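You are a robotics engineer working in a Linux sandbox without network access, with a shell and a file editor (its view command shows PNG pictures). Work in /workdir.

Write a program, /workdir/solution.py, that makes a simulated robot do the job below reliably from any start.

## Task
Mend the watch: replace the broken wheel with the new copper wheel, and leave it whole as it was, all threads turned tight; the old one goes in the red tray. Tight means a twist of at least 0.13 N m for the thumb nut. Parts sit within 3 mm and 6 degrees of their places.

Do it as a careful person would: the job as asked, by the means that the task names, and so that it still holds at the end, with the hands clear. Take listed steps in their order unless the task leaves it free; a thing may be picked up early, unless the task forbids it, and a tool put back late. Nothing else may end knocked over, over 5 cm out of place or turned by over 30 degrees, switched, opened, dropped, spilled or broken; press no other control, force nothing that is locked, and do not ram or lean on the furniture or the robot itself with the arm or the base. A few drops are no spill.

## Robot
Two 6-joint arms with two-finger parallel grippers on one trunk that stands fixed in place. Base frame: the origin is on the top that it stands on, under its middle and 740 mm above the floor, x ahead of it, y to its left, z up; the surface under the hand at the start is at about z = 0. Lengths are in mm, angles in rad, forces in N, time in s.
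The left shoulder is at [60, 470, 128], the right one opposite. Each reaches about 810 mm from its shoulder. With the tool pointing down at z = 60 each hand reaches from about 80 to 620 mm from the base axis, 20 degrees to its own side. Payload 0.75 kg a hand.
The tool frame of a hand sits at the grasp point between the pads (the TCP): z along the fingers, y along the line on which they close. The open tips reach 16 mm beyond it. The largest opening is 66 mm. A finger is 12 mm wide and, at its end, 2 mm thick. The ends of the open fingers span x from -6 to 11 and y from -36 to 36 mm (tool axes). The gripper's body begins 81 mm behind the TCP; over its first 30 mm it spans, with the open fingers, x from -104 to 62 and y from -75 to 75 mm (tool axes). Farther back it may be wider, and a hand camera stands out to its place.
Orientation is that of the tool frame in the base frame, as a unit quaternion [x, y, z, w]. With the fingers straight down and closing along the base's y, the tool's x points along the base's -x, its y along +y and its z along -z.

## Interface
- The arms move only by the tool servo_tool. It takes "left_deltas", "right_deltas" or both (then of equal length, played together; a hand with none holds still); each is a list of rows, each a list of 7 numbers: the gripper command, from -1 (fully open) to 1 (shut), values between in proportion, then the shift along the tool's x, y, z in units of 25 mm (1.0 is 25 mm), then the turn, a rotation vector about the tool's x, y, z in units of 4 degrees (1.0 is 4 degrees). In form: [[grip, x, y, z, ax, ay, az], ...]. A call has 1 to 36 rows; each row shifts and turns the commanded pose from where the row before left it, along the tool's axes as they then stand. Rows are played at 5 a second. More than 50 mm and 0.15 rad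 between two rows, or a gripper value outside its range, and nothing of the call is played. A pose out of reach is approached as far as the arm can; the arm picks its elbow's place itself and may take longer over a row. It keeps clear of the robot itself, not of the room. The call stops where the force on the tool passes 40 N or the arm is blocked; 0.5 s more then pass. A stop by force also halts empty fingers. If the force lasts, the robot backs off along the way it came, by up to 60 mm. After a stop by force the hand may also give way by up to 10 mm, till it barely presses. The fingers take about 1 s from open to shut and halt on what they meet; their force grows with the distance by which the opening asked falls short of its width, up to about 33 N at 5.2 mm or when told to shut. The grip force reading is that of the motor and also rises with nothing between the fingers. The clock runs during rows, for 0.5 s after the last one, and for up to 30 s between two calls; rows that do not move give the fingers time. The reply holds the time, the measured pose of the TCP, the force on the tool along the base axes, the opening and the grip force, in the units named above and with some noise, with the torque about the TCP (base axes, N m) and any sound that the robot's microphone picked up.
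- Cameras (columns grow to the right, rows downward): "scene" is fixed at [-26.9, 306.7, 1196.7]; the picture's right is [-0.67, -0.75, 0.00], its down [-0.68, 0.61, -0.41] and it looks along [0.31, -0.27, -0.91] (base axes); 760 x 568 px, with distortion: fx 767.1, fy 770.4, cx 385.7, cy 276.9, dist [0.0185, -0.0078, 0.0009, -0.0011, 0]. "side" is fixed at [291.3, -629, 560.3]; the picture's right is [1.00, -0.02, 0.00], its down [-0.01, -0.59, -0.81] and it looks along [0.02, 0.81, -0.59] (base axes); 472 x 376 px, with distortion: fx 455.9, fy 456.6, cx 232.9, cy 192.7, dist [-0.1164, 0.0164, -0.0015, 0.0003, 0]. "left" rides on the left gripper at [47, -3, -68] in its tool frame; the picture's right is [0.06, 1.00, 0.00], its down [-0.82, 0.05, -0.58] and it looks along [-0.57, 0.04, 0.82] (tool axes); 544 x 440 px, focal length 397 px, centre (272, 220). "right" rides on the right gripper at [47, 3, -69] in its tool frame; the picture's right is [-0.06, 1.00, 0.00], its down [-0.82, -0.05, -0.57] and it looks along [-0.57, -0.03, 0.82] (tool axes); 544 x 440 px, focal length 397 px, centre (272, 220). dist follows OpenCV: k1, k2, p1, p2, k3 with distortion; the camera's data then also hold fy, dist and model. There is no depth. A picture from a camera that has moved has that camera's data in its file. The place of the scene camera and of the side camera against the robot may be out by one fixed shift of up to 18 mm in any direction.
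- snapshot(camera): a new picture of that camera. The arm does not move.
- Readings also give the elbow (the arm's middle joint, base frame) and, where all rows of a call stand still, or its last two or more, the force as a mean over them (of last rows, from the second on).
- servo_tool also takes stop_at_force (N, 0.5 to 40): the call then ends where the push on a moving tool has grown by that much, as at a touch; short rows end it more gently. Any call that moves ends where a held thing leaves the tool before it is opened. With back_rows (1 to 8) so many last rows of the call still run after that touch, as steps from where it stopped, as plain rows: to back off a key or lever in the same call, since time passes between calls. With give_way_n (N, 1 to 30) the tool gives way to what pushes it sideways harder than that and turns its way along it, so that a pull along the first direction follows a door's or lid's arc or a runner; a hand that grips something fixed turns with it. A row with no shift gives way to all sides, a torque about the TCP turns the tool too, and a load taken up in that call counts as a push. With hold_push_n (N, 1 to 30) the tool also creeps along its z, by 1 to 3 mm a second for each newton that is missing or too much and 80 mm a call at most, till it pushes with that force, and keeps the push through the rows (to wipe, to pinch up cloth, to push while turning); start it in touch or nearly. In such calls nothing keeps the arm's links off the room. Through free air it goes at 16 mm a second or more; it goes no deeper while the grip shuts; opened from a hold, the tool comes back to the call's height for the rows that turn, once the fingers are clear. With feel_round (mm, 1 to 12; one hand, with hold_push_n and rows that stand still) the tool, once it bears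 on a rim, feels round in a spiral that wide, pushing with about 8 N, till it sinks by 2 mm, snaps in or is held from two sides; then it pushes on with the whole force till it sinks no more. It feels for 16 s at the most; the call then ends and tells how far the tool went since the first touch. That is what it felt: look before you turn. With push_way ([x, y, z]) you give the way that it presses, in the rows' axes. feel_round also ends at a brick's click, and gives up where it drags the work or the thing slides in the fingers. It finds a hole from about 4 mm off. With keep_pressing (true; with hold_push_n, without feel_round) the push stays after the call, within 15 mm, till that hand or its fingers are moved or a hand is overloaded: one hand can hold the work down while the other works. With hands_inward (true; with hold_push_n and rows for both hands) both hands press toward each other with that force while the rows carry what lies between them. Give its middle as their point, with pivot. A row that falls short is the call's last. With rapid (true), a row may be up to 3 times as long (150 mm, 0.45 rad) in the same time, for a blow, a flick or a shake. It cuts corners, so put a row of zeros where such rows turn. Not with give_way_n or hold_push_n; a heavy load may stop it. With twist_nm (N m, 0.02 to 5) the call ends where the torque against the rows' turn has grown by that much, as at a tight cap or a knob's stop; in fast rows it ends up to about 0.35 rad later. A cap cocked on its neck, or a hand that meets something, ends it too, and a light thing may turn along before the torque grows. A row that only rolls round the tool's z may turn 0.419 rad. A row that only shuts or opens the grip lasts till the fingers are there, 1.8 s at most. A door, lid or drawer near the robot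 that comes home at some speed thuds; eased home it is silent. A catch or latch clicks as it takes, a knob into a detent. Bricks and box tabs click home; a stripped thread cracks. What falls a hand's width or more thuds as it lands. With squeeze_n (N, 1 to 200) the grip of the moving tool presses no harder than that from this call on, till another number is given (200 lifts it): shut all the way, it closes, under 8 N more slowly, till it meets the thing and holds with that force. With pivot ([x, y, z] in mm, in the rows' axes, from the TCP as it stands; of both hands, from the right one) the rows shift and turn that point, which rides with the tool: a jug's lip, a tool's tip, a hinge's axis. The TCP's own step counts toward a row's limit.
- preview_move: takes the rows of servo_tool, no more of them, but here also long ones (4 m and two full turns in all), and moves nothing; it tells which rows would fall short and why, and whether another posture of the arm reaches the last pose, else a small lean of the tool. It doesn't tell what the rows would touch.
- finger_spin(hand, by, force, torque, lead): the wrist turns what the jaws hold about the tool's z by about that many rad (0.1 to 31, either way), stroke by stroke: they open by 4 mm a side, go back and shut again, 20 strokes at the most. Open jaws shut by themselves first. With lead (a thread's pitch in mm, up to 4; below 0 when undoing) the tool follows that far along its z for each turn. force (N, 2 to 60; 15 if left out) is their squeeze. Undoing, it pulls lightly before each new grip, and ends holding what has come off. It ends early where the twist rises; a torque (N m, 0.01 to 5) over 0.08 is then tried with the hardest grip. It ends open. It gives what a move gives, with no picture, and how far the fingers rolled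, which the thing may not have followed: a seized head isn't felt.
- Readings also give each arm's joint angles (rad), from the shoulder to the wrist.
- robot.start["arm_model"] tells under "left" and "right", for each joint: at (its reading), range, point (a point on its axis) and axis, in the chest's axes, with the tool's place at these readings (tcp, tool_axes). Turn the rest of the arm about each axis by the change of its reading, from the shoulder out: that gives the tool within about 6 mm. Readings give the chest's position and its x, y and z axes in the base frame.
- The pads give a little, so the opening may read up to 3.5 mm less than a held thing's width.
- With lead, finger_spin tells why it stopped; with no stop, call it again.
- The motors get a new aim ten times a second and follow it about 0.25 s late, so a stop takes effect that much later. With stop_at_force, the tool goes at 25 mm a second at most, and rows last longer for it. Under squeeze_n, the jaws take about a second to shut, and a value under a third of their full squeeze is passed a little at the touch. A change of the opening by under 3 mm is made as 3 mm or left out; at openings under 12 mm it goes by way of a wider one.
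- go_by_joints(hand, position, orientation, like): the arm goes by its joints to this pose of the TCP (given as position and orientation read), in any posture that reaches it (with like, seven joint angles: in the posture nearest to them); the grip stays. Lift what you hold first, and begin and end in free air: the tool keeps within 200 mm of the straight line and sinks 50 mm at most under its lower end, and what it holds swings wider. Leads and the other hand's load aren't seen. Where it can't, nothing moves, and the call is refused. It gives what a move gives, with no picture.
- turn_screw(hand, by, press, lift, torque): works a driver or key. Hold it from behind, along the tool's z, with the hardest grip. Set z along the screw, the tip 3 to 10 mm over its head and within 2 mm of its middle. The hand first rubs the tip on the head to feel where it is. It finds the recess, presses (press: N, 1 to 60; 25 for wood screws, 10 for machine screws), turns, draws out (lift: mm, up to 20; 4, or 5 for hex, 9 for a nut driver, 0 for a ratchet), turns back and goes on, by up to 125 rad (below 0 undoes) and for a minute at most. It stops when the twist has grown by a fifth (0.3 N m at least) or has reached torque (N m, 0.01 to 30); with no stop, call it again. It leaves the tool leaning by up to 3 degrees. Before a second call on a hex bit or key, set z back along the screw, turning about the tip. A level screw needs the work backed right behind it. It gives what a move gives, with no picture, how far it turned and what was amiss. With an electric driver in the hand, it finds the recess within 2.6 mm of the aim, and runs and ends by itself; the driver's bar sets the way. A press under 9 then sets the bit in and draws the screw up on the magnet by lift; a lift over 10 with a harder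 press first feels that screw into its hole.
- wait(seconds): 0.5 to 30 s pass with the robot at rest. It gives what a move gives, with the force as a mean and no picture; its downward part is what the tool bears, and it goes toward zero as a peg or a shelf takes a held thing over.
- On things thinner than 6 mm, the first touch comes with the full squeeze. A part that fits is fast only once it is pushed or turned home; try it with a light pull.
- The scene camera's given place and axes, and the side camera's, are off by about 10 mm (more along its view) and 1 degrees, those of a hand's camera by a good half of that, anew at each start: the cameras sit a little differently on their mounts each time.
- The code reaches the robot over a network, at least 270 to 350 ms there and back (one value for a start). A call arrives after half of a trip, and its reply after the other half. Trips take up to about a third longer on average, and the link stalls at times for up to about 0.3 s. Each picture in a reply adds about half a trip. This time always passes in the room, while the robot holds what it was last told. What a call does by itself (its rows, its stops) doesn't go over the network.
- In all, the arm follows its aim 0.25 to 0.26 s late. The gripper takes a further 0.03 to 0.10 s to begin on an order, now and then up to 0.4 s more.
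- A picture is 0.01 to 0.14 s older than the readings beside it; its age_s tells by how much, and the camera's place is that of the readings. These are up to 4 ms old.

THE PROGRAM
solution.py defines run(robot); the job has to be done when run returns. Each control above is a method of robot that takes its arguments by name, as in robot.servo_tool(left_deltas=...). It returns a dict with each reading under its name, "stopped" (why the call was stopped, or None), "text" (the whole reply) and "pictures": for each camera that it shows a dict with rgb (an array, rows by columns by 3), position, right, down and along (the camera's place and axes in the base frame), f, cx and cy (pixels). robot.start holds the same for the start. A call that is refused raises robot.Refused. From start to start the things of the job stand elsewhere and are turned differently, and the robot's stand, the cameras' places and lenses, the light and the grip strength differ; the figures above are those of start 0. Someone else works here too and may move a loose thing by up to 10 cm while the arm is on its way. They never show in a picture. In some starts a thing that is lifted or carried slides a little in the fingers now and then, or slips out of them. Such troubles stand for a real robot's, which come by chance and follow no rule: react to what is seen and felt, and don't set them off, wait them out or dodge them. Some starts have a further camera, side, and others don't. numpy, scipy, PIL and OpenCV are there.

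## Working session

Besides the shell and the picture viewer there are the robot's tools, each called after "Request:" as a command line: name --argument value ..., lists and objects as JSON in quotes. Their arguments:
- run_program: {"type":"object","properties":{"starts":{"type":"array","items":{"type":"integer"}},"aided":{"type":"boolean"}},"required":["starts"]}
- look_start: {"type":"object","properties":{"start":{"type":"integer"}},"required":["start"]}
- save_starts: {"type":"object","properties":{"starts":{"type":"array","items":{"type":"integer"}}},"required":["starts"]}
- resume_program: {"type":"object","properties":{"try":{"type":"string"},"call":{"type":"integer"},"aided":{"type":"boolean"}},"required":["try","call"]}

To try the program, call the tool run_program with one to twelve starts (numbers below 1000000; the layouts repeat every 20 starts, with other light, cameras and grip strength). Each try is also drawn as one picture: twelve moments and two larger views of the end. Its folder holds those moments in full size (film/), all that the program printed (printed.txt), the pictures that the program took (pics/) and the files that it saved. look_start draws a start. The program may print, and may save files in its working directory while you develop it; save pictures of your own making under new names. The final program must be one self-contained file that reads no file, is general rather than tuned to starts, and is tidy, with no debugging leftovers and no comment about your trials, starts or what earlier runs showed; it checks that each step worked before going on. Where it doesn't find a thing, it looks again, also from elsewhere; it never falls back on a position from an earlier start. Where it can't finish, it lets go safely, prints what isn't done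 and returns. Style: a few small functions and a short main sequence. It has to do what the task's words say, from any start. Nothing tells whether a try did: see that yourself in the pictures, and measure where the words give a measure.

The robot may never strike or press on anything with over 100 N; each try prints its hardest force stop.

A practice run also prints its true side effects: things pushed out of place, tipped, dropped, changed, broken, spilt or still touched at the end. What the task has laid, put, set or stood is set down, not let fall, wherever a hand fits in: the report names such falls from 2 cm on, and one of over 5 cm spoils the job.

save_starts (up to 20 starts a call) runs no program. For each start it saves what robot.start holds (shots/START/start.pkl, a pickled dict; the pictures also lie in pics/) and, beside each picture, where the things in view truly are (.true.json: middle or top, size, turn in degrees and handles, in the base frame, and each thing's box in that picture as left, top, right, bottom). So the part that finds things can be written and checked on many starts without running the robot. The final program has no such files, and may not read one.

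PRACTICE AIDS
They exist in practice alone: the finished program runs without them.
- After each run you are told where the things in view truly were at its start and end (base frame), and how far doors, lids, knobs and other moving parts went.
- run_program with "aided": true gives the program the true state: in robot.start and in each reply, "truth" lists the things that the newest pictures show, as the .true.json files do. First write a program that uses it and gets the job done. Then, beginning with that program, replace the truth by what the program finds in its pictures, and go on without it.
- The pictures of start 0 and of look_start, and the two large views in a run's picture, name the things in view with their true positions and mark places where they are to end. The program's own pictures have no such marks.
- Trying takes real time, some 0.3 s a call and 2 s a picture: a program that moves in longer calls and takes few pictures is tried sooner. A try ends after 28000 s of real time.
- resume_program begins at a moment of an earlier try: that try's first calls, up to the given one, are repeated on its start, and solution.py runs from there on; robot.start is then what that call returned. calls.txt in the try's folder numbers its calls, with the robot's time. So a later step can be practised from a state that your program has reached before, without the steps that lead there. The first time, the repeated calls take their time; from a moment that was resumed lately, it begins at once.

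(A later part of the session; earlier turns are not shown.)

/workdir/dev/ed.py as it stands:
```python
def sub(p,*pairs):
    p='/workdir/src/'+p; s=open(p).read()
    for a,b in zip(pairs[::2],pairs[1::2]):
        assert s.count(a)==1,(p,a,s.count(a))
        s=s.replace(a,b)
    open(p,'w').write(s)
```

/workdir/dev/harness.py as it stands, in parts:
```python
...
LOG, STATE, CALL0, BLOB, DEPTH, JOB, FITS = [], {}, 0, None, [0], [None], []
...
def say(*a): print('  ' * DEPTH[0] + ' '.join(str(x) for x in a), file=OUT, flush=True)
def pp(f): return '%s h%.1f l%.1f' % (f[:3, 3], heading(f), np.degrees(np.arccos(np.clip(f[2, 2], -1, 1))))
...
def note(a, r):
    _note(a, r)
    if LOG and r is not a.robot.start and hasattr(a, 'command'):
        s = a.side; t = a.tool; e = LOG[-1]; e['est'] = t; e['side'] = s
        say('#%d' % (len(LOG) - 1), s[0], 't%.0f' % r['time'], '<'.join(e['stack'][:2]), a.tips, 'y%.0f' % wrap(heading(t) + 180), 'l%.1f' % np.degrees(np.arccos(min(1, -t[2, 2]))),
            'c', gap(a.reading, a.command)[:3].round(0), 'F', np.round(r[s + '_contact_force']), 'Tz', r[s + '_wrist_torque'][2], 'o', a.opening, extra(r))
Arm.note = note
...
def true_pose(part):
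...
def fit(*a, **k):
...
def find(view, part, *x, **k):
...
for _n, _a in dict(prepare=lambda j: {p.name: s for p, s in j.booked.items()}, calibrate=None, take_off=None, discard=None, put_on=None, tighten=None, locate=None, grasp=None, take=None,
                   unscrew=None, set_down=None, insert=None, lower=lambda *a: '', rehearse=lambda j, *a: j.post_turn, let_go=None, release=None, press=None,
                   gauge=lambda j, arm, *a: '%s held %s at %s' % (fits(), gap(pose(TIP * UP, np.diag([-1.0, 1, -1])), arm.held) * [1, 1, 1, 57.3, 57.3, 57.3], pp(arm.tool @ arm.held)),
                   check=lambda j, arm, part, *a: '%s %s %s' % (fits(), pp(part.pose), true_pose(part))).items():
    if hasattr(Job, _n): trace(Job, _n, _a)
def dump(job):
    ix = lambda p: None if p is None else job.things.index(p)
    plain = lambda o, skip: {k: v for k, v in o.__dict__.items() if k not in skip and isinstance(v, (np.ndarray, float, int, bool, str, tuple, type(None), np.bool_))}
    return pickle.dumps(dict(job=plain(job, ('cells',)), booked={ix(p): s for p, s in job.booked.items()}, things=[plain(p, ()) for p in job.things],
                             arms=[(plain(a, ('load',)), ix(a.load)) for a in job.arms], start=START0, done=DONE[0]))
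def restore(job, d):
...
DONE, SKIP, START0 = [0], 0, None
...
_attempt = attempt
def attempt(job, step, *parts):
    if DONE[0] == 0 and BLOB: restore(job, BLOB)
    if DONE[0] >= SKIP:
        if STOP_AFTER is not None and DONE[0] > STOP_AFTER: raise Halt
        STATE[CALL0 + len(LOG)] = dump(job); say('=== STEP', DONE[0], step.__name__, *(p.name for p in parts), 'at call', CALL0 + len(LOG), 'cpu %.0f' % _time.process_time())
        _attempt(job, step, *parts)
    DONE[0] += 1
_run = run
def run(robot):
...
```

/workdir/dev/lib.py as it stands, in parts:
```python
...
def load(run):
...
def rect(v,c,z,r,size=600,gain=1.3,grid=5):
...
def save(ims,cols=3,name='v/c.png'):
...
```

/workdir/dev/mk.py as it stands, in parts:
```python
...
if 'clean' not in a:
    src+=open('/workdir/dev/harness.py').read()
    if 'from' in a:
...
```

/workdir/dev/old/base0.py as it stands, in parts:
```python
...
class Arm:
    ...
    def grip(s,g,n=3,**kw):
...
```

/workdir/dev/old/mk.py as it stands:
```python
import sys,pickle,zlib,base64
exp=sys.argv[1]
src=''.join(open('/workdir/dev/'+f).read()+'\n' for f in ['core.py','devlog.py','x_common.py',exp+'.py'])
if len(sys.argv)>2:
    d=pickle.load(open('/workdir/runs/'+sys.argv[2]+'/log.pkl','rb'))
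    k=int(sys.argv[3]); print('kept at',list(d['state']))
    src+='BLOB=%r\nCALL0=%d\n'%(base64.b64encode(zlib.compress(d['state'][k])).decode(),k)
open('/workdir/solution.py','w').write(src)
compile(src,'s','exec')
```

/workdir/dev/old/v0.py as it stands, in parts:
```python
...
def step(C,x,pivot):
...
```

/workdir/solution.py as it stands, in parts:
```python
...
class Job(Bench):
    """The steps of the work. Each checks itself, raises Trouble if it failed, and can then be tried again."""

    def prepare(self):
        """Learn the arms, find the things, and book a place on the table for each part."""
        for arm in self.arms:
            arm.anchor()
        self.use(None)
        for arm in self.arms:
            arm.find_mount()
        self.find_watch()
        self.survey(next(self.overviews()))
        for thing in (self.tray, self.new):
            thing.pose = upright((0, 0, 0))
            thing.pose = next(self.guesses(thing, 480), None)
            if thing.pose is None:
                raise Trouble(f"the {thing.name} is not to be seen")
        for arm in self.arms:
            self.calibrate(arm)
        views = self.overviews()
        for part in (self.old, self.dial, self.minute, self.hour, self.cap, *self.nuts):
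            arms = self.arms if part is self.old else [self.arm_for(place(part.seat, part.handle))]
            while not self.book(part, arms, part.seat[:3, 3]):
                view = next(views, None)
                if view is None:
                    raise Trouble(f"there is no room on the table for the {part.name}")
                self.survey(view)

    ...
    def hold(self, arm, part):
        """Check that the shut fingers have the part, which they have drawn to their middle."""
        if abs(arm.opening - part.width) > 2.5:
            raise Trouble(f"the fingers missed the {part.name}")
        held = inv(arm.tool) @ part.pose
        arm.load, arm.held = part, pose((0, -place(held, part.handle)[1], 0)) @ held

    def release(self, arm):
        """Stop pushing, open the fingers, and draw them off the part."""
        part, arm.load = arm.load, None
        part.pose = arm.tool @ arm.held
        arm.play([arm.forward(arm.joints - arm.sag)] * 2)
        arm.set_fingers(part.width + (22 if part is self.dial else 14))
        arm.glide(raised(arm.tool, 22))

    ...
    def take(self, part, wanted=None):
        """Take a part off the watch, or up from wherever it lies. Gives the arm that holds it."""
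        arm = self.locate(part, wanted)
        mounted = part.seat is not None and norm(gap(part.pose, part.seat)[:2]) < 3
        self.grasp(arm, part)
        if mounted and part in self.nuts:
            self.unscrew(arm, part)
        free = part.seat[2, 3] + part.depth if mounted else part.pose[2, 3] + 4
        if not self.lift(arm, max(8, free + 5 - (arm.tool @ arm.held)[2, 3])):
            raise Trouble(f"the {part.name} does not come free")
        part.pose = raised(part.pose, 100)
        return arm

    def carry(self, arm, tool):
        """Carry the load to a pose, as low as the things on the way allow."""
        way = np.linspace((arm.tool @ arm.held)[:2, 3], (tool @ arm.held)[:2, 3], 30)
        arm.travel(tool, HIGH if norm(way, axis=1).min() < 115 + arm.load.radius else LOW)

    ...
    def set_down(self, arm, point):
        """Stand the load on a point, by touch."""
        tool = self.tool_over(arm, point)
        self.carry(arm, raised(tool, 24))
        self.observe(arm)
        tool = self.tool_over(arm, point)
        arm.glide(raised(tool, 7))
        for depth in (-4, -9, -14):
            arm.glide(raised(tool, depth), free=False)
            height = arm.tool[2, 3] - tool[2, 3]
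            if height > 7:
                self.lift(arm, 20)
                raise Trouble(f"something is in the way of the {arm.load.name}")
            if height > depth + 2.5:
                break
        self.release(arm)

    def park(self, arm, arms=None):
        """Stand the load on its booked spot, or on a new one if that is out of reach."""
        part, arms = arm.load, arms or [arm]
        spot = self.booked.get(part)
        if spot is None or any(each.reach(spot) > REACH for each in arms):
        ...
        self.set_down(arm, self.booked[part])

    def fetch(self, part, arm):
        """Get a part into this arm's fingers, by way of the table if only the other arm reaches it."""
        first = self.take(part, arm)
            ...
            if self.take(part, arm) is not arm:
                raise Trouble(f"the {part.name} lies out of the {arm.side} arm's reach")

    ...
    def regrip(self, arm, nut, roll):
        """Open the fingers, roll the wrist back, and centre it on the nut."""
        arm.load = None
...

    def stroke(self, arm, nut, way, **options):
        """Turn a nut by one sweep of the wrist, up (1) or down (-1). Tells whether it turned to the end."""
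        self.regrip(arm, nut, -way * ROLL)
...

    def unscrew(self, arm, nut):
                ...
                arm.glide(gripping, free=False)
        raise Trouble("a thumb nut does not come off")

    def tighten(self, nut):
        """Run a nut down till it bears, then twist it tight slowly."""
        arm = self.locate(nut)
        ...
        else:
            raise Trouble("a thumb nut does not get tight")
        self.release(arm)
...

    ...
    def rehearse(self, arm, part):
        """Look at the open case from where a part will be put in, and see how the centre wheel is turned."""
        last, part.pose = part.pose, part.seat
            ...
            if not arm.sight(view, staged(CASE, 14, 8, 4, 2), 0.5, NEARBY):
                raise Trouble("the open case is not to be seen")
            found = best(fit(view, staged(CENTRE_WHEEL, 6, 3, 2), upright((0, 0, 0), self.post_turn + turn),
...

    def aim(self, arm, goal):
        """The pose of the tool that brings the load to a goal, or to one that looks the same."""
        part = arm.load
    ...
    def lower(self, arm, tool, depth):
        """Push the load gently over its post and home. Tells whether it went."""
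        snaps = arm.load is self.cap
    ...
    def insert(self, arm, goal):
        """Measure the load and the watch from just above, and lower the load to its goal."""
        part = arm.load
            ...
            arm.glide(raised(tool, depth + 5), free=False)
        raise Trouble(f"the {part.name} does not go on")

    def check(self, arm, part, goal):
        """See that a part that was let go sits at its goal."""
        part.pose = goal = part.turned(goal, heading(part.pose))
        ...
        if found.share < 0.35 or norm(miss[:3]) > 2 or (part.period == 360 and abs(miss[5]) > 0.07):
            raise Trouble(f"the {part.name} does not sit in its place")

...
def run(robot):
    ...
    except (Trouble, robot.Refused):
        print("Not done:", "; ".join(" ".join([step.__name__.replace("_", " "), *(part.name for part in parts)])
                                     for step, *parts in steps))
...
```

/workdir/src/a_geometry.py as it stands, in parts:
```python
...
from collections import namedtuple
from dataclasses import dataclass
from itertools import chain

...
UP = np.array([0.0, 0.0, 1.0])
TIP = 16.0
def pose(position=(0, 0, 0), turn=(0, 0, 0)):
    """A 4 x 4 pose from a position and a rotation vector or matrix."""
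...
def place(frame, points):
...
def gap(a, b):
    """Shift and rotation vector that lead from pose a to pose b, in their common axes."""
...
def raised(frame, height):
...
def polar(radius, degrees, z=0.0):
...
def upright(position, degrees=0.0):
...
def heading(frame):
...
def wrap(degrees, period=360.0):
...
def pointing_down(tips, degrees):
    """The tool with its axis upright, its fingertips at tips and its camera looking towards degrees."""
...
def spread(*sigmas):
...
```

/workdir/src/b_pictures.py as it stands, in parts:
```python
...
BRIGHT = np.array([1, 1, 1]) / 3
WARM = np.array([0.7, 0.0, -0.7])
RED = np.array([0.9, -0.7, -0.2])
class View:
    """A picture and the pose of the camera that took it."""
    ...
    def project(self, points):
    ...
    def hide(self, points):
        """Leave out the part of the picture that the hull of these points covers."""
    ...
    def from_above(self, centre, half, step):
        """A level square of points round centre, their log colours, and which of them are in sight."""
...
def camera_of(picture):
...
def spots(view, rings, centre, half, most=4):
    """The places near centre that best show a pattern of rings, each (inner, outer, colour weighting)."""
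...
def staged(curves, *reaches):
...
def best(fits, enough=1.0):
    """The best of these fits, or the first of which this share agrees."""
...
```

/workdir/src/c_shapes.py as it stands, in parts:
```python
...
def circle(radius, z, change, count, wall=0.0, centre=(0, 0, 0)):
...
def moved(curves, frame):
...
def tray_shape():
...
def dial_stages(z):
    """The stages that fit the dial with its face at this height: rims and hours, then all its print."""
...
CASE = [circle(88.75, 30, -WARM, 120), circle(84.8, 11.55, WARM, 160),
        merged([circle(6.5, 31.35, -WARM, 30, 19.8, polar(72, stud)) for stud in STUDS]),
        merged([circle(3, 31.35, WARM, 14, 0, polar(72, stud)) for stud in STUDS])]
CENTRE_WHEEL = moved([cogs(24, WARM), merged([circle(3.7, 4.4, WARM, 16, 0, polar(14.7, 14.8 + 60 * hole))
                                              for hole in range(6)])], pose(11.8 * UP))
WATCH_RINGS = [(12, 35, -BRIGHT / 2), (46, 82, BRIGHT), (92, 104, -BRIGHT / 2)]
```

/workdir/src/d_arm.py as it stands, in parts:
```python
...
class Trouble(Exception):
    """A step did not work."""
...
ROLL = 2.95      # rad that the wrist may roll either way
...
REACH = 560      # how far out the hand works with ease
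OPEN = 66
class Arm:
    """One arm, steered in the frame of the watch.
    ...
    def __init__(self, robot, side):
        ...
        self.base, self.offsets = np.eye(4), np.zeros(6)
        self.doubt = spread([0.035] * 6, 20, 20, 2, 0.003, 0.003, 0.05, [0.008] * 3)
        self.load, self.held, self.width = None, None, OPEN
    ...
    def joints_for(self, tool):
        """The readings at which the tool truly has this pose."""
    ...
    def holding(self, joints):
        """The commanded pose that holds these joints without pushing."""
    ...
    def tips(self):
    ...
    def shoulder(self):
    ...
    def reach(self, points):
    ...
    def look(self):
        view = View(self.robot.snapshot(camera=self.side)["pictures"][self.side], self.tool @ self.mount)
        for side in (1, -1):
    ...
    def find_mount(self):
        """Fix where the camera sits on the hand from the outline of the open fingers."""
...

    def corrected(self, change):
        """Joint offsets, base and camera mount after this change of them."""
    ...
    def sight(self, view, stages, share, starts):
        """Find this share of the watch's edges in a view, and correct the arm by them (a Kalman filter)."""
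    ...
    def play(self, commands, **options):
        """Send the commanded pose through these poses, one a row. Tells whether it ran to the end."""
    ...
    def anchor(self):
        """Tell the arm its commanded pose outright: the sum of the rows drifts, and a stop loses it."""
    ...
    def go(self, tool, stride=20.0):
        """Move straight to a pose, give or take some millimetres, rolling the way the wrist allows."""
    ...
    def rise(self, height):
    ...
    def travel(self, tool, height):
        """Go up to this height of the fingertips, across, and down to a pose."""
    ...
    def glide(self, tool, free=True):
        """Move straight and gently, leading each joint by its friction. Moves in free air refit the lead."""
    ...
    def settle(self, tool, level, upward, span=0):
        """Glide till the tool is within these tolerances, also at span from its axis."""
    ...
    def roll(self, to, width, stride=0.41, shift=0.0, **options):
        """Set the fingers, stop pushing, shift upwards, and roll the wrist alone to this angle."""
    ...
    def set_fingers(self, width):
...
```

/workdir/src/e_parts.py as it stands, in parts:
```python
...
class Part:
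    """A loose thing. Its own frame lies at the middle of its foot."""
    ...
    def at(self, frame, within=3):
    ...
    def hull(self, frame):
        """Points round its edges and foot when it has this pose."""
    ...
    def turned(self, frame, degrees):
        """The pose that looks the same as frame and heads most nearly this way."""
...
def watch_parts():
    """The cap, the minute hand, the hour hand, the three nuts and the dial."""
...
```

```bash
cd /workdir; cat > src/f_bench.py <<'E'


# ---------------------------------------------------------------- looking

HIGH = 98   # fingertips at this height carry a part clear over the watch
LOW = 50    # and at this one over all else
BOARD = 115
CELL = 4


def shifts(most, step):
    ticks = range(-most, most + 1, step)
    return sorted((pose((x, y, 0)) for x in ticks for y in ticks), key=lambda shift: norm(shift[:2, 3]))


NEARBY = shifts(6, 3)


class Bench:
    """The arms and what they know: where the watch and the parts are, and where the table is bare."""

    def __init__(self, robot):
        self.robot = robot
        self.arms = [Arm(robot, "left"), Arm(robot, "right")]
        self.scene_frame = np.eye(4)
        self.stack = watch_parts()
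        self.cap, self.minute, self.hour, *self.nuts, self.dial = self.stack
        self.old, self.new = wheel("broken wheel", -RED), wheel("copper wheel", RED)
        self.tray = Part("red tray", staged(tray_shape(), 24, 12, 6, 3), [(0, 36, RED), (66, 74, -RED)], 64, 20, 180)
        self.things = [*self.stack, self.old, self.new, self.tray]
        for part in self.things:
            part.pose = upright((0, 0, 0)) if part.seat is None else part.seat
        self.post_turn = 0.0
        self.cells, self.bare, self.booked = None, False, {}

    def use(self, arm):
        """Send the arms other than this one home."""
        for other in self.arms:
            home = other.base @ other.home
            if other is not arm and norm(gap(other.tool, home)[:3]) > 40:
                other.rise(HIGH)
                other.go(home, 40)
        return arm

    def arm_for(self, point, wanted=None):
        return wanted if wanted and wanted.reach(point) < REACH + 15 else min(self.arms, key=lambda arm: arm.reach(point))

    def overviews(self):
        """Views of the table: by the fixed camera with the arms out of its way, and then by the hands."""
        self.use(None)
        picture = self.robot.snapshot(camera="scene")["pictures"]["scene"]
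        yield View(picture, self.scene_frame @ camera_of(picture))
        for x, y in ((170, 270), (170, 70), (330, 270)):
            for arm in self.arms:
                self.use(arm).travel(arm.base @ pointing_down((x, y * np.sign(arm.pivots[0, 1]), 190), 0), HIGH)
                yield arm.look()

    # -- the watch

    def find_watch(self):
        """Find the watch from afar and make its frame the one to work in."""
        for view in self.overviews():
            for centre in spots(view, WATCH_RINGS, place(self.scene_frame, (330, 0, 40)), 300):
                red = np.log(view.sample(view.project(centre + polar(72, np.arange(360)))[None]))[0] @ RED
                guess = upright(centre - 40 * UP, gaussian_filter1d(red, 3, mode="wrap").argmax())
                found = fit(view, dial_stages(40)[2:], guess, spread(4, 4, 1, 0.01, 0.01, 0.06))
                if found.share > 0.4:
                    change = inv(upright(found.pose[:3, 3] * [1, 1, 0], heading(found.pose)))
                    self.scene_frame = change @ self.scene_frame
                    for arm in self.arms:
                        arm.base = change @ arm.base
                    return
        raise Trouble("the watch is not to be seen")

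    def calibrate(self, arm):
        """Look at the dial from three sides."""
        towards = np.degrees(np.arctan2(*-arm.shoulder[1::-1]))
        arm.loosen(20)
        for turn, back, height in ((0, 70, 130), (-70, 50, 110), (70, 50, 110), (0, 0, 110)):
            self.use(arm).travel(pointing_down(polar(-back, towards + turn, height), towards + turn), height)
            view = arm.look()
            starts = [None] + [upright(centre - 40 * UP, twist) for centre in spots(view, WATCH_RINGS, 40 * UP, 70, 1)
                               for twist in (0, -8, 8)]
            if not arm.sight(view, dial_stages(40), 0.7, starts + NEARBY):
                raise Trouble(f"the {arm.side} camera does not find the dial")

    def landmarks(self, arm):
        """The edges of the watch that are in sight, and the share of them that has to be found."""
        if self.dial.at(self.dial.seat, 12):
            return dial_stages(40)[1:], 0.7
        wheel = moved(CENTRE_WHEEL, upright((0, 0, 0), self.post_turn))
        return staged(wheel if arm.load is self.dial else wheel + CASE, 10, 5, 3, 2), 0.5

    def observe(self, arm, needed=True):
        """A view by the arm's camera. It measures the load and, over the watch, corrects the arm."""
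        view = arm.look()
        if arm.load:
            self.gauge(arm, view)
        if norm(arm.tips[:2]) > 95:
            return view
        for slack, starts in ((1, NEARBY), (10, shifts(24, 4))):
            doubt = arm.doubt
            arm.loosen(slack)
            if arm.sight(view, *self.landmarks(arm), starts):
                return view
            arm.doubt = doubt
        if needed:
            raise Trouble("the watch is not where it was")
        return view

    def gauge(self, arm, view):
        """Measure how the load sits in the fingers, and leave it out of the view. Tells whether it was seen."""
        part, axes, guess = arm.load, np.kron(np.eye(2), arm.tool[:3, :3]), arm.tool @ arm.held
        doubt = spread(3, 3, 3, 0.03, 0.03, 0.05) if part is self.dial else spread(2, 0.4, 1.2, 0.01, 0.03, 0.06)
        starts = [raised(guess, -slide) for slide in (0, 3, 6)] + [shift @ guess for shift in NEARBY[1:9]]
        found = best((fit(view, part.stages, guess, axes @ doubt @ axes.T, start) for start in starts), 0.7)
        if found.share > 0.45:
            arm.held = inv(arm.tool) @ found.pose
        if part is not self.dial:
            view.hide(part.hull(arm.tool @ arm.held))
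        return found.share > 0.45

    # -- the table

    def survey(self, view):
        """Note which cells of the table are bare in this view."""
        self.cells, colours, seen = view.from_above(np.zeros(3), 520, CELL)
        watch = (abs(self.cells[..., :2]).max(-1) < BOARD) | (norm(self.cells - [135, 0, 0], axis=-1) < 45)
        seen &= norm(self.cells - view.camera[:3, 3], axis=-1) < 1.7 * view.camera[2, 3]
        sample = seen & ~watch & (norm(self.cells, axis=-1) < 330)
        if sample.any():
            tint = colours - np.median(colours[sample], axis=0)
            plain = (abs(tint @ WARM) < 0.13) & (abs(tint @ RED) < 0.13) & (tint @ BRIGHT > -0.6)
            plain &= abs((tint - cv2.blur(tint, (3, 3))) @ BRIGHT) < 0.1
            self.bare = np.where(seen, plain, self.bare) & ~watch

    def room_for(self, part, arms):
        """The cells where these arms can stand a part, with room for the fingers."""
        room = max(part.radius + 14, 32)
        free = distance_transform_edt(self.bare) * CELL > room
        others = [(thing.pose[:3, 3], thing.radius) for thing in self.things if thing is not part and thing.pose[2, 3] < 8]
        others += [(spot, thing.radius) for thing, spot in self.booked.items() if thing is not part]
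        for centre, radius in others:
            free &= norm((self.cells - centre)[..., :2], axis=-1) > room + radius
        for arm in arms:
            ahead = place(inv(arm.base), self.cells)[..., 0]
            free &= (arm.reach(self.cells) > 240) & (arm.reach(self.cells) < REACH - 5) & (ahead > 100) & (ahead < 440)
        return self.cells[free]

    def book(self, part, arms):
        """Book the free spot nearest to a part's seat, looking the table over till there is one."""
        views = self.overviews()
        while not len(cells := self.room_for(part, arms)):
            view = next(views, None)
            if view is None:
                raise Trouble(f"there is no room on the table for the {part.name}")
            self.survey(view)
        self.booked[part] = cells[norm(cells - part.seat[:3, 3], axis=1).argmin()]

    # -- the parts

    def guesses(self, part):
        """Poses within reach at which the overviews show something like a part."""
        last, middle = part.pose, part.height / 2 * UP
        for view in self.overviews():
            for spot in spots(view, part.rings, last[:3, 3] * [1, 1, 0] + middle, 200 if part in self.stack else 480, 3):
                guess = upright(spot - middle, heading(last))
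                taken = any(thing.at(guess, 15) for thing in self.things if thing is not part)
                if abs(spot[:2]).max() > BOARD - 10 and self.arm_for(spot).reach(spot) < REACH + 30 and not taken:
                    yield guess

    def grip_for(self, arm, part, yaw=None):
        """The pose of the tool that grips a part where it is."""
        centre, offset = place(part.pose, part.handle), 1.0 if part in self.nuts and part.mounted else 2.5
        if yaw is None:
            yaw = self.yaw_for(arm, part)
        beyond = wrap(arm.joints_for(pointing_down(centre, yaw))[5], 2 * np.pi)
        yaw -= np.degrees(beyond - np.clip(beyond, -ROLL, ROLL))
        lean = np.cross(centre - arm.shoulder, UP) / arm.reach(centre) * np.interp(arm.reach(centre), [565, 580], [0, 0.04])
        return pose(centre, lean) @ pointing_down(polar(offset, yaw), yaw)

    def yaw_for(self, arm, part):
        """Where the hand's camera looks in the grip. Near the watch the fingers shut along its rim."""
        if part.period == 360:
            return part.facing + heading(part.pose) - heading(part.seat)
        if part.mounted:
            return part.facing
        x, y = part.pose[:2, 3]
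        return np.degrees(np.arctan2(y, x)) if np.hypot(x, y) < BOARD else heading(arm.base)

    def hover(self, arm, part, height, needed=True):
        """Bring the hand this high over the place where a part is thought to be, and look."""
        if not arm.load:
            arm.width = part.width + 15 if 0 < part.width < 30 else OPEN
        self.use(arm).travel(raised(self.grip_for(arm, part), height) @ pose((height / 3 - 9, 0, 0)), HIGH)
        return self.observe(arm, needed)

    def inspect(self, arm, part):
        """Look at a part on its post. The first look tells how it has to be turned in the end."""
        untouched = part.pose is part.seat
        there = find(self.hover(arm, part, part.depth + 22), part, 3, [part.pose[2, 3]])
        if untouched:
            part.pose = part.seat = upright(part.seat[:3, 3], heading(part.pose))
        return there or untouched

    def search(self, arm, part, height):
        """Look for a loose part from this high above it. Over the watch it may lie on several levels."""
        distance = norm(part.pose[:2, 3])
        view = self.hover(arm, part, max(height, (HIGH - 12 - part.pose[2, 3]) * (distance < BOARD)), False)
        for thing in self.things:
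            if thing is not part and thing.radius < 12:
                view.hide(thing.hull(thing.pose))
        return find(view, part, 60, (0, 12, 28, 44, 58) if distance < BOARD + 45 else [0])

    def close_in(self, part, wanted):
        """Look for a part where it is thought to be. Gives the arm that hangs over it if it is there."""
        arm = self.arm_for(place(part.pose, part.handle), wanted)
        near = norm(arm.tips - place(part.pose, part.handle)) < 45
        for height in [80] if part is self.tray else [28] if near else [75, 28]:
            if part.mounted:
                return arm if self.inspect(arm, part) else None
            if not self.search(arm, part, height):
                return None
        return arm

    def locate(self, part, wanted=None):
        """Find a part, also if it was moved or has fallen. Gives the arm that then hangs over it."""
        last = part.pose
        for guess in chain([last, upright(last[:3, 3] * [1, 1, 0], heading(last))], self.guesses(part)):
            part.pose = guess
            arm = self.close_in(part, wanted)
            if arm:
                return arm
            part.pose = last
        raise Trouble(f"the {part.name} is not to be seen")
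E
cat > src/g_job.py <<'E'


# ---------------------------------------------------------------- handling

THREAD = 6              # turns, of 1 mm each, that a nut has on its stud
STROKE = ROLL / np.pi   # turns in one sweep of the wrist
TIGHT = 0.18            # N m


class Job(Bench):
    """The steps of the work. Each checks itself, raises Trouble if it failed, and can then be tried again."""

    # -- holding

    def grasp(self, arm, part):
        tool = self.grip_for(arm, part)
        arm.settle(raised(tool, part.height + 2), 1.8, 4)
        arm.settle(tool, 1.2, 1.3)
        arm.set_fingers(0)
        self.hold(arm, part)

    def hold(self, arm, part):
        """Check that the shut fingers have the part, which they have drawn to their middle."""
        if abs(arm.opening - part.width) > 2.5:
            raise Trouble(f"the fingers missed the {part.name}")
        held = inv(arm.tool) @ part.pose
        arm.load, arm.held = part, pose((0, -place(held, part.handle)[1], 0)) @ held

    def release(self, arm):
        """Stop pushing, open the fingers, and draw them off the part."""
        part, arm.load = arm.load, None
        part.pose = arm.tool @ arm.held
        arm.play([arm.holding(arm.joints)] * 2)
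        arm.set_fingers(part.width + (22 if part is self.dial else 14))
        arm.glide(raised(arm.tool, 22))

    def lift(self, arm, height):
        """Draw the load straight up till its foot is at this height."""
        goal = raised(arm.tool, height - (arm.tool @ arm.held)[2, 3])
        for beyond in (5, 10, 15):
            arm.glide(raised(goal, beyond), free=False)
            if arm.tool[2, 3] > goal[2, 3]:
                return
        raise Trouble(f"the {arm.load.name} does not come free")

    def take(self, part, wanted=None):
        """Take a part off the watch, or up from wherever it lies. Gives the arm that holds it."""
        arm = self.locate(part, wanted)
        free = part.seat[2, 3] + part.depth if part.mounted else part.pose[2, 3] + 3
        self.grasp(arm, part)
        if part.mounted and part in self.nuts:
            self.unscrew(arm, part)
        self.lift(arm, free + 2)
        part.pose = raised(part.pose, 200)
        if not self.gauge(arm, arm.look()):
            raise Trouble(f"the {part.name} does not sit well in the fingers")
        return arm

    def carry(self, arm, tool):
        """Carry the load to a pose, as low as the things on the way allow."""
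        way = np.linspace((arm.tool @ arm.held)[:2, 3], (tool @ arm.held)[:2, 3], 30)
        self.use(arm).travel(tool, HIGH if norm(way, axis=1).min() < BOARD + arm.load.radius else LOW)

    def tool_over(self, arm, point):
        tool = pointing_down((0, 0, 0), heading(arm.base))
        return pose(point - (tool @ arm.held)[:3, 3]) @ tool

    def set_down(self, arm, point):
        """Stand the load on a point, by touch."""
        self.carry(arm, raised(self.tool_over(arm, point), 24))
        self.observe(arm)
        tool = self.tool_over(arm, point)
        arm.glide(raised(tool, 7))
        for depth in (-4, -9, -14):
            arm.glide(raised(tool, depth), free=False)
            height = arm.tool[2, 3] - tool[2, 3]
            if height > depth + 2.5 and (height < 5 or depth < -4):
                break
        if height > 7:
            self.bare = self.bare & (norm((self.cells - point)[..., :2], axis=-1) > 20)
            self.booked.pop(arm.load, None)
            self.lift(arm, LOW - 15)
            raise Trouble(f"something is in the way of the {arm.load.name}")
        self.release(arm)

    def park(self, arm, arms=None):
        """Stand the load on its booked spot, or on a new one if that is out of reach."""
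        part, arms = arm.load, arms or [arm]
        if part not in self.booked or any(each.reach(self.booked[part]) > REACH for each in arms):
            self.book(part, arms)
        self.set_down(arm, self.booked[part])

    def fetch(self, part, arm):
        """Get a part into this arm's fingers, by way of the table if only the other arm reaches it."""
        first = self.take(part, arm)
        if first is not arm:
            self.park(first, self.arms)
            if self.take(part, arm) is not arm:
                raise Trouble(f"the {part.name} lies out of the {arm.side} arm's reach")

    # -- nuts

    def regrip(self, arm, nut, roll):
        """Open the fingers, roll the wrist back, and centre it on the nut."""
        arm.load = None
        arm.roll(roll, nut.width + 14)
        arm.settle(self.grip_for(arm, nut, heading(arm.tool) + 180), 2, 1.5)

    def stroke(self, arm, nut, way, **options):
        """Turn a nut by one sweep of the wrist, up (1) or down (-1). Tells whether it turned to the end."""
        self.regrip(arm, nut, -way * ROLL)
        ending = way < 0 and nut.at(nut.seat, 1.1)
        done = arm.roll(way * ROLL, 0, 0.2 if ending else 0.41, 1 if way > 0 else -4, **options)
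        height = nut.pose[2, 3] - nut.seat[2, 3] + way * (ROLL + way * arm.joints[5]) / (2 * np.pi)
        nut.pose = raised(nut.seat, np.clip(height, 0, THREAD))
        self.hold(arm, nut)
        return done

    def unscrew(self, arm, nut):
        """Undo a nut till it is seen to stand above its thread."""
        for _ in range(3):
            for _ in range(int((THREAD + 0.4 - max(0, nut.pose[2, 3] - nut.seat[2, 3])) / STROKE) + 1):
                self.stroke(arm, nut, 1)
            self.observe(arm)
            nut.pose = raised(nut.seat, (arm.tool @ arm.held)[2, 3] - nut.seat[2, 3])
            if nut.pose[2, 3] > nut.seat[2, 3] + THREAD - 1:
                return
        raise Trouble("a thumb nut does not come off")

    def tighten(self, arm, nut):
        """Run a nut down till it bears, then twist it tight slowly."""
        for _ in range(11):
            if not self.stroke(arm, nut, -1, twist_nm=0.1):
                self.regrip(arm, nut, 0.0)
                stopped = not arm.roll(-0.9, 0, 0.03, -4, twist_nm=TIGHT)
                self.hold(arm, nut)
                if stopped or -arm.reply[arm.side + "_wrist_torque"][2] > TIGHT:
                    return
        raise Trouble("a thumb nut does not get tight")

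    # -- building up

    def rehearse(self, arm, part):
        """Look at the open case from where a part will be put in, and see how the centre wheel is turned."""
        tool = self.grip_for(arm, replace(part, pose=part.seat))
        self.use(arm).width = OPEN
        for height in (70, 40):
            arm.travel(raised(tool, height), HIGH)
            view = arm.look()
            if not arm.sight(view, staged(CASE, 14, 8, 4, 2), 0.5, NEARBY + shifts(24, 6)):
                arm.loosen(10)
                raise Trouble("the open case is not to be seen")
            found = best(fit(view, staged(CENTRE_WHEEL, 6, 3, 2), upright((0, 0, 0), self.post_turn + turn),
                             spread(0.5, 0.5, 0.5, 0.005, 0.005, 0.1)) for turn in (0, -7.5, 7.5, -15, 15))
            if found.share > 0.5:
                self.post_turn = heading(found.pose)

    def aim(self, arm, goal):
        """The pose of the tool that brings the load to a goal, or to one that looks the same."""
        part = arm.load
        if part.period < 360:
            goal = part.turned(goal, heading(pointing_down((0, 0, 0), part.facing) @ arm.held))
        return goal @ inv(arm.held)

    def lower(self, arm, tool, depth):
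        """Push the load gently over its post and home. Tells whether it went."""
        snaps = arm.load is self.cap
        for beyond in (-4, -8, -12, -16, -20, -24) if snaps else (depth - 7, -4, -8)[int(depth < 8):]:
            arm.glide(raised(tool, beyond), free=False)
            height = arm.tool[2, 3] - tool[2, 3]
            if "click" in (arm.reply.get("heard") or "") if snaps else height < 2 and beyond < 0:
                return True
            if height > depth - (0.5 if snaps else 1.5):
                return False
        return False

    def insert(self, arm, goal):
        """Measure the load and the watch from just above, and lower the load to its goal."""
        part = arm.load
        depth = part.seat[2, 3] + part.depth - goal[2, 3]
        self.carry(arm, raised(self.aim(arm, goal), depth + 18))
        for _ in range(4):
            arm.glide(raised(self.aim(arm, goal), depth + 9), free=False)
            self.observe(arm)
            over = arm.line_up(raised(self.aim(arm, goal), depth + 3), 100 * (part is self.dial))
            if self.lower(arm, raised(over, -depth - 3), depth):
                return
        self.lift(arm, goal[2, 3] + depth + 2)
        raise Trouble(f"the {part.name} does not go on")

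    def check(self, arm, part, goal):
        """See that a part that was let go sits at its goal."""
        part.pose = goal = part.turned(goal, heading(part.pose))
        view = arm.look() if part is self.dial else self.hover(arm, part, 24)
        found = fit(view, part.stages, goal, spread(0.8, 0.8, 3, 0.015, 0.015, 0.08))
        miss = gap(goal, found.pose)
        part.pose = found.pose
        if found.share < 0.35 or norm(miss[:3]) > 2 or (part.period == 360 and abs(miss[5]) > 0.07):
            raise Trouble(f"the {part.name} does not sit in its place")

    # -- steps

    def prepare(self):
        """Learn the arms, find the things, and book a place on the table for each part."""
        for arm in self.arms:
            arm.anchor()
        self.use(None)
        for arm in self.arms:
            arm.find_mount()
        self.find_watch()
        for arm in self.arms:
            self.calibrate(arm)
        self.survey(next(self.overviews()))
        for thing in (self.tray, self.new):
            thing.pose = upright((0, 0, 0))
            thing.pose = next(self.guesses(thing), thing.pose)
            if thing.at(np.eye(4)):
                raise Trouble(f"the {thing.name} is not to be seen")
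        self.book(self.old, self.arms)
        for part in (self.dial, self.minute, self.hour, self.cap, *self.nuts):
            self.book(part, [self.arm_for(place(part.seat, part.handle))])

    def take_off(self, part):
        self.park(self.take(part))

    def discard(self, part):
        arm = self.locate(self.tray)
        self.fetch(part, arm)
        if self.locate(self.tray, arm) is not arm:
            raise Trouble("the red tray was moved")
        self.set_down(arm, self.tray.pose[:3, 3] + 4 * UP)
        view = self.hover(arm, self.tray, 80)
        seen = find(view, self.tray, 60, [0]) and find(view, part, 40, [3])
        if not seen or any(abs(place(inv(self.tray.pose), part.pose[:3, 3])) > [35, 25, 9]):
            raise Trouble(f"the {part.name} does not lie in the red tray")
        self.booked.pop(part, None)

    def put_on(self, part):
        arm, goal = self.arm_for(place(part.seat, part.handle)), part.seat
        if not self.dial.at(self.dial.seat, 30):
            self.rehearse(arm, part)
        if part is self.new:
            goal = goal @ upright((0, 0, 0), -1.2 * self.post_turn)
        if part in self.nuts:
            goal = raised(goal, THREAD)
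        self.fetch(part, arm)
        if part in (self.hour, self.minute):
            self.insert(arm, upright((0, 0, 0), self.post_turn) @ goal)
            if abs(self.post_turn) > 2:
                arm.glide(arm.tool @ arm.held @ upright((0, 0, 0), -self.post_turn) @ inv(arm.held), free=False)
                self.post_turn = 0.0
        else:
            self.insert(arm, goal)
        self.release(arm)
        self.check(arm, part, goal)

    def screw_on(self, nut):
        arm = self.arm_for(nut.seat[:3, 3])
        self.locate(nut, arm)
        if not nut.at(nut.seat, THREAD - 1):
            self.put_on(nut)
        self.grasp(arm, nut)
        self.tighten(arm, nut)
        self.release(arm)
        self.check(arm, nut, nut.seat)

    def free_hand(self, arm):
        """Leave a load on its post or stand it on the table, and bring the fingers clear."""
        if arm.load and replace(arm.load, pose=arm.tool @ arm.held).mounted:
            self.release(arm)
        elif arm.load:
            self.park(arm)
        elif arm.tips[2] < HIGH - 12:
            arm.set_fingers(max(33, arm.opening + 14))
            arm.glide(raised(arm.tool, 20), free=False)
        arm.rise(HIGH)

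    def let_go(self):
        for arm in self.arms:
            for _ in range(3):
                with suppress(Trouble, self.robot.Refused):
                    self.free_hand(arm)
                    break

    def steps(self):
        return [(self.prepare,), *((self.take_off, part) for part in self.stack), (self.discard, self.old),
                (self.put_on, self.new), (self.put_on, self.dial), *((self.screw_on, nut) for nut in self.nuts),
                (self.put_on, self.hour), (self.put_on, self.minute), (self.put_on, self.cap), (self.use, None)]


def attempt(job, step, *parts):
    """Do a step, starting it afresh after trouble. Tells whether it worked."""
    for _ in range(5):
        try:
            step(*parts)
            return True
        except (Trouble, job.robot.Refused) as trouble:
            print(f"Trouble: {trouble}")
            job.let_go()
    return False


def run(robot):
    job = Job(robot)
    steps = job.steps()
    while steps and attempt(job, *steps[0]):
        del steps[0]
    for step, *parts in steps:
        print("Not done:", step.__name__.replace("_", " "), *(part.name for part in parts if part))
E
cd dev; python3 - <<'E'
from ed import sub
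sub('a_geometry.py','from dataclasses import dataclass\n','from contextlib import suppress\nfrom dataclasses import dataclass, replace\n')
sub('d_arm.py','''    def corrected(self, change):''','''    def loosen(self, slack):
        """Allow for the watch having slid by about this much."""
        self.doubt = self.doubt + spread([0] * 6, slack, slack, 0, 0, 0, min(slack / 100, 0.05), [0] * 3)

    def corrected(self, change):''',
'spread([0.035] * 6, 20, 20, 2, 0.003, 0.003, 0.05, [0.008] * 3)','spread([0.035] * 6, 0, 0, 2, 0.003, 0.003, 0, [0.008] * 3)')
sub('g_job.py','''(self.put_on, self.cap), (self.use, None)]''','''(self.put_on, self.cap), (self.withdraw,)]''',
'''    def free_hand(self, arm):''','''    def withdraw(self):
        self.use(None)

    def free_hand(self, arm):''',' for part in parts if part))',' for part in parts))')
s=open('harness.py').read()
s=s.replace('''    if DONE[0] == 0 and BLOB: restore(job, BLOB)
''','''    ok = True
    if DONE[0] == 0 and BLOB: restore(job, BLOB)
''').replace('''        _attempt(job, step, *parts)
    DONE[0] += 1
''','''        ok = _attempt(job, step, *parts)
    DONE[0] += 1
    return ok
''')
s=s.replace("unscrew=None,","unscrew=lambda j, arm, nut: '%s %s' % (pp(nut.pose), true_pose(nut)), screw_on=None,").replace("gauge=lambda j, arm, *a:","gauge=lambda j, arm, *a:")
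s=s.replace('''def dump(job):''','''_line_up = Arm.line_up
def line_up(a, tool, span):
    aim = _line_up(a, tool, span); say('lined up: miss', gap(tool, a.tool) * [1, 1, 1, 57.3, 57.3, 57.3], 'bias', gap(tool, aim)[:2], 'target', place(tool, TIP * UP), 'sag', a.sag * 1e3, 'fr', a.friction * 1e3); return aim
Arm.line_up = line_up
def dump(job):''')
open('harness.py','w').write(s)
E
cat > t14.py <<'E'
from lib import *
import pickle
ims=[]
for run in sorted(glob.glob('/workdir/runs/017_*'))+sorted(glob.glob('/workdir/runs/014_start1?')):
    run=run.split('/')[-1]; d=load(run)
    sc=[i for i,e in enumerate(d['log']) if e['name']=='snapshot' and e['kw']['camera']=='scene']
    class R:
        start=d['start']
        def snapshot(s,camera): return dict(pictures=dict(scene=picture(run,sc[0])))
    j=Job(R()); j.use=lambda a:a
    ov=j.overviews; j.overviews=lambda: iter([next(ov())])
    j.find_watch(); j.survey(next(j.overviews())); ok=True
    for t in (j.tray,j.new):
        t.pose=upright((0,0,0)); t.pose=next(j.guesses(t),t.pose)
    try:
        j.book(j.old,j.arms)
        for part in (j.dial, j.minute, j.hour, j.cap, *j.nuts): j.book(part, [j.arm_for(place(part.seat, part.handle))])
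    except Trouble as t: print(run,t)
    v=next(j.overviews()); v.rgb=picture(run,sc[0])['rgb']; im=rect(v,(0,0),0,400,320,grid=0)
    b=cv2.resize(j.bare[::-1,::-1][30:-30,30:-30].astype(np.uint8),(320,320),interpolation=cv2.INTER_NEAREST)
    im[b==0]=im[b==0]//2+np.array([0,0,70],np.uint8)
    for p,s in list(j.booked.items())+[(t,t.pose[:3,3]) for t in (j.tray,j.new)]:
        cv2.circle(im,(int(160-s[1]*.4),int(160-s[0]*.4)),int(p.radius*.4),(0,255,0) if p in j.booked else (255,255,0),1)
    cv2.putText(im,run,(4,14),0,.5,(255,255,0)); ims.append(im)
save(ims,5)
E
python3 t14.py
```

```text
(no output)
```

View /workdir/v/c.png

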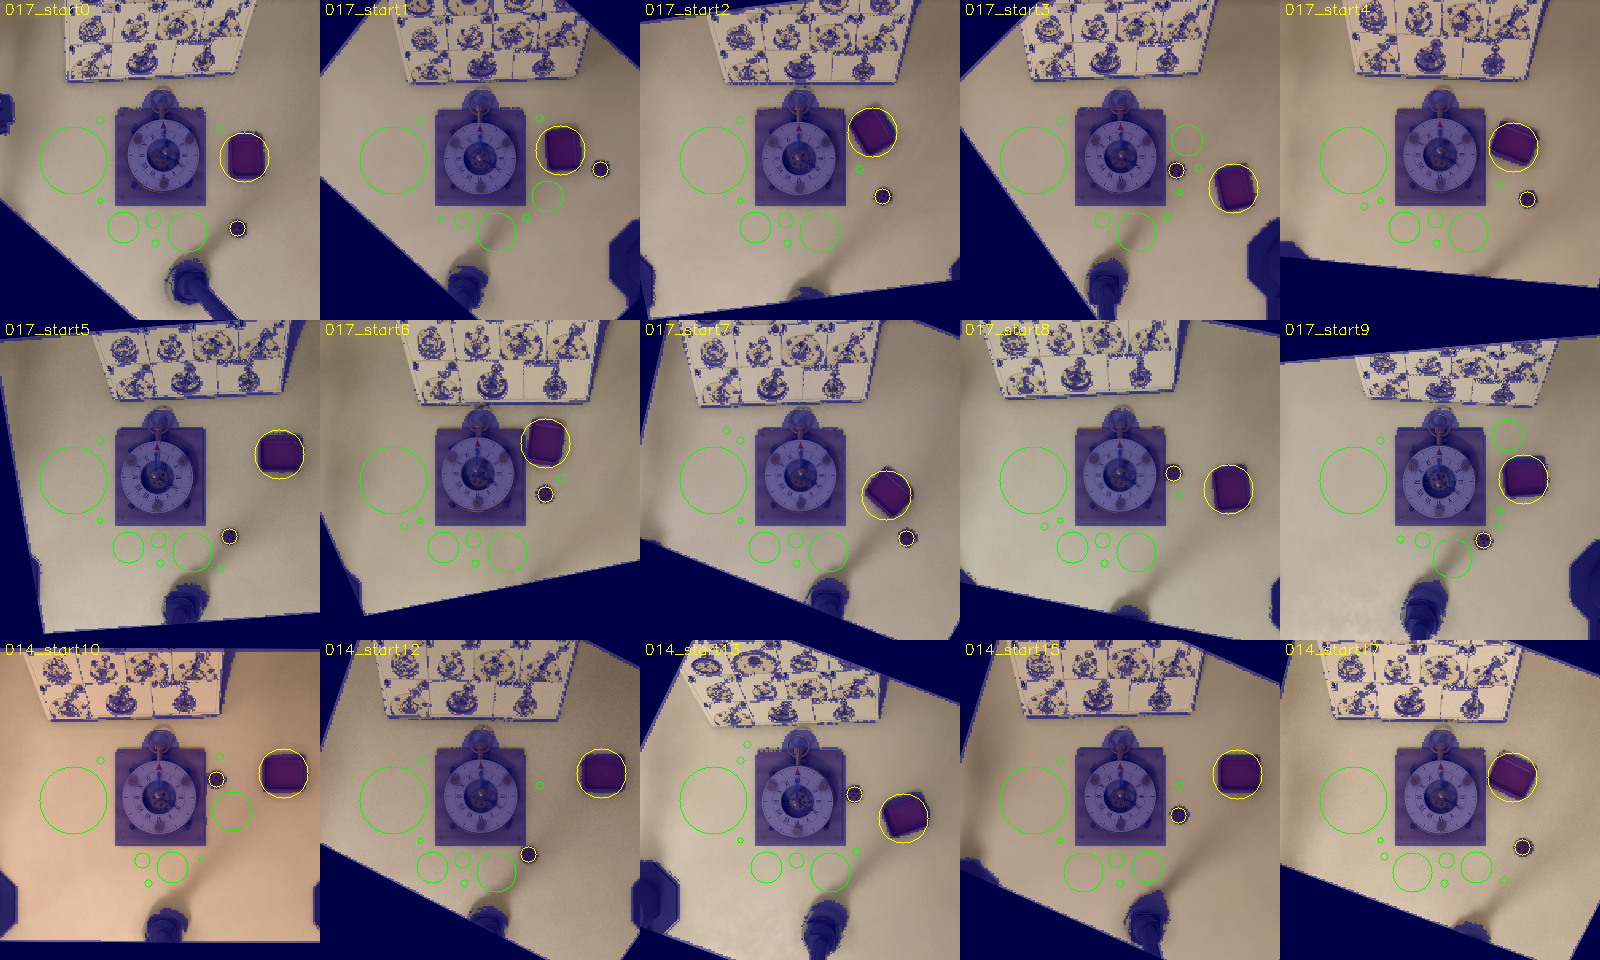

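```bash
cd /workdir/dev; python3 - <<'E'
from ed import sub
sub('f_bench.py','(ahead > 100)','(ahead > 120)')
E
python3 t14.py; cat > x_short.py <<'E'
Job.steps = lambda j: [(j.prepare,), *((j.take_off, p) for p in (j.cap, j.minute, j.hour, j.nuts[2])), (j.screw_on, j.nuts[2]), *((j.put_on, p) for p in (j.hour, j.minute, j.cap)), (j.withdraw,)]
E
python3 mk.py extra=x_short.py; python3 - <<'E'
import json,glob
for s in range(20):
    for f in glob.glob(f'/workdir/shots/{s}/pics/*scene.true.json'):
        t=json.load(open(f)); t=t if isinstance(t,list) else t['things']
        print(s,[x['centre'][:2] for x in t if x['name']=='dial ring'],end='; ')
E
```

```text
1342 lines
0 [[318.0, 60.0]]; 1 [[318.0, -40.0]]; 2 [[368.0, 10.0]]; 3 [[318.0, -40.0]]; 4 [[368.0, 60.0]]; 5 [[318.0, 60.0]]; 6 [[368.0, 60.0]]; 7 [[318.0, 60.0]]; 8 [[368.0, 10.0]]; 9 [[318.0, -40.0]]; 10 [[318.0, 10.0]]; 11 [[318.0, 60.0]]; 12 [[318.0, 10.0]]; 13 [[318.0, 60.0]]; 14 [[318.0, 10.0]]; 15 [[318.0, 60.0]]; 16 [[368.0, 60.0]]; 17 [[368.0, 60.0]]; 18 [[368.0, 60.0]]; 19 [[368.0, 60.0]]; 
```

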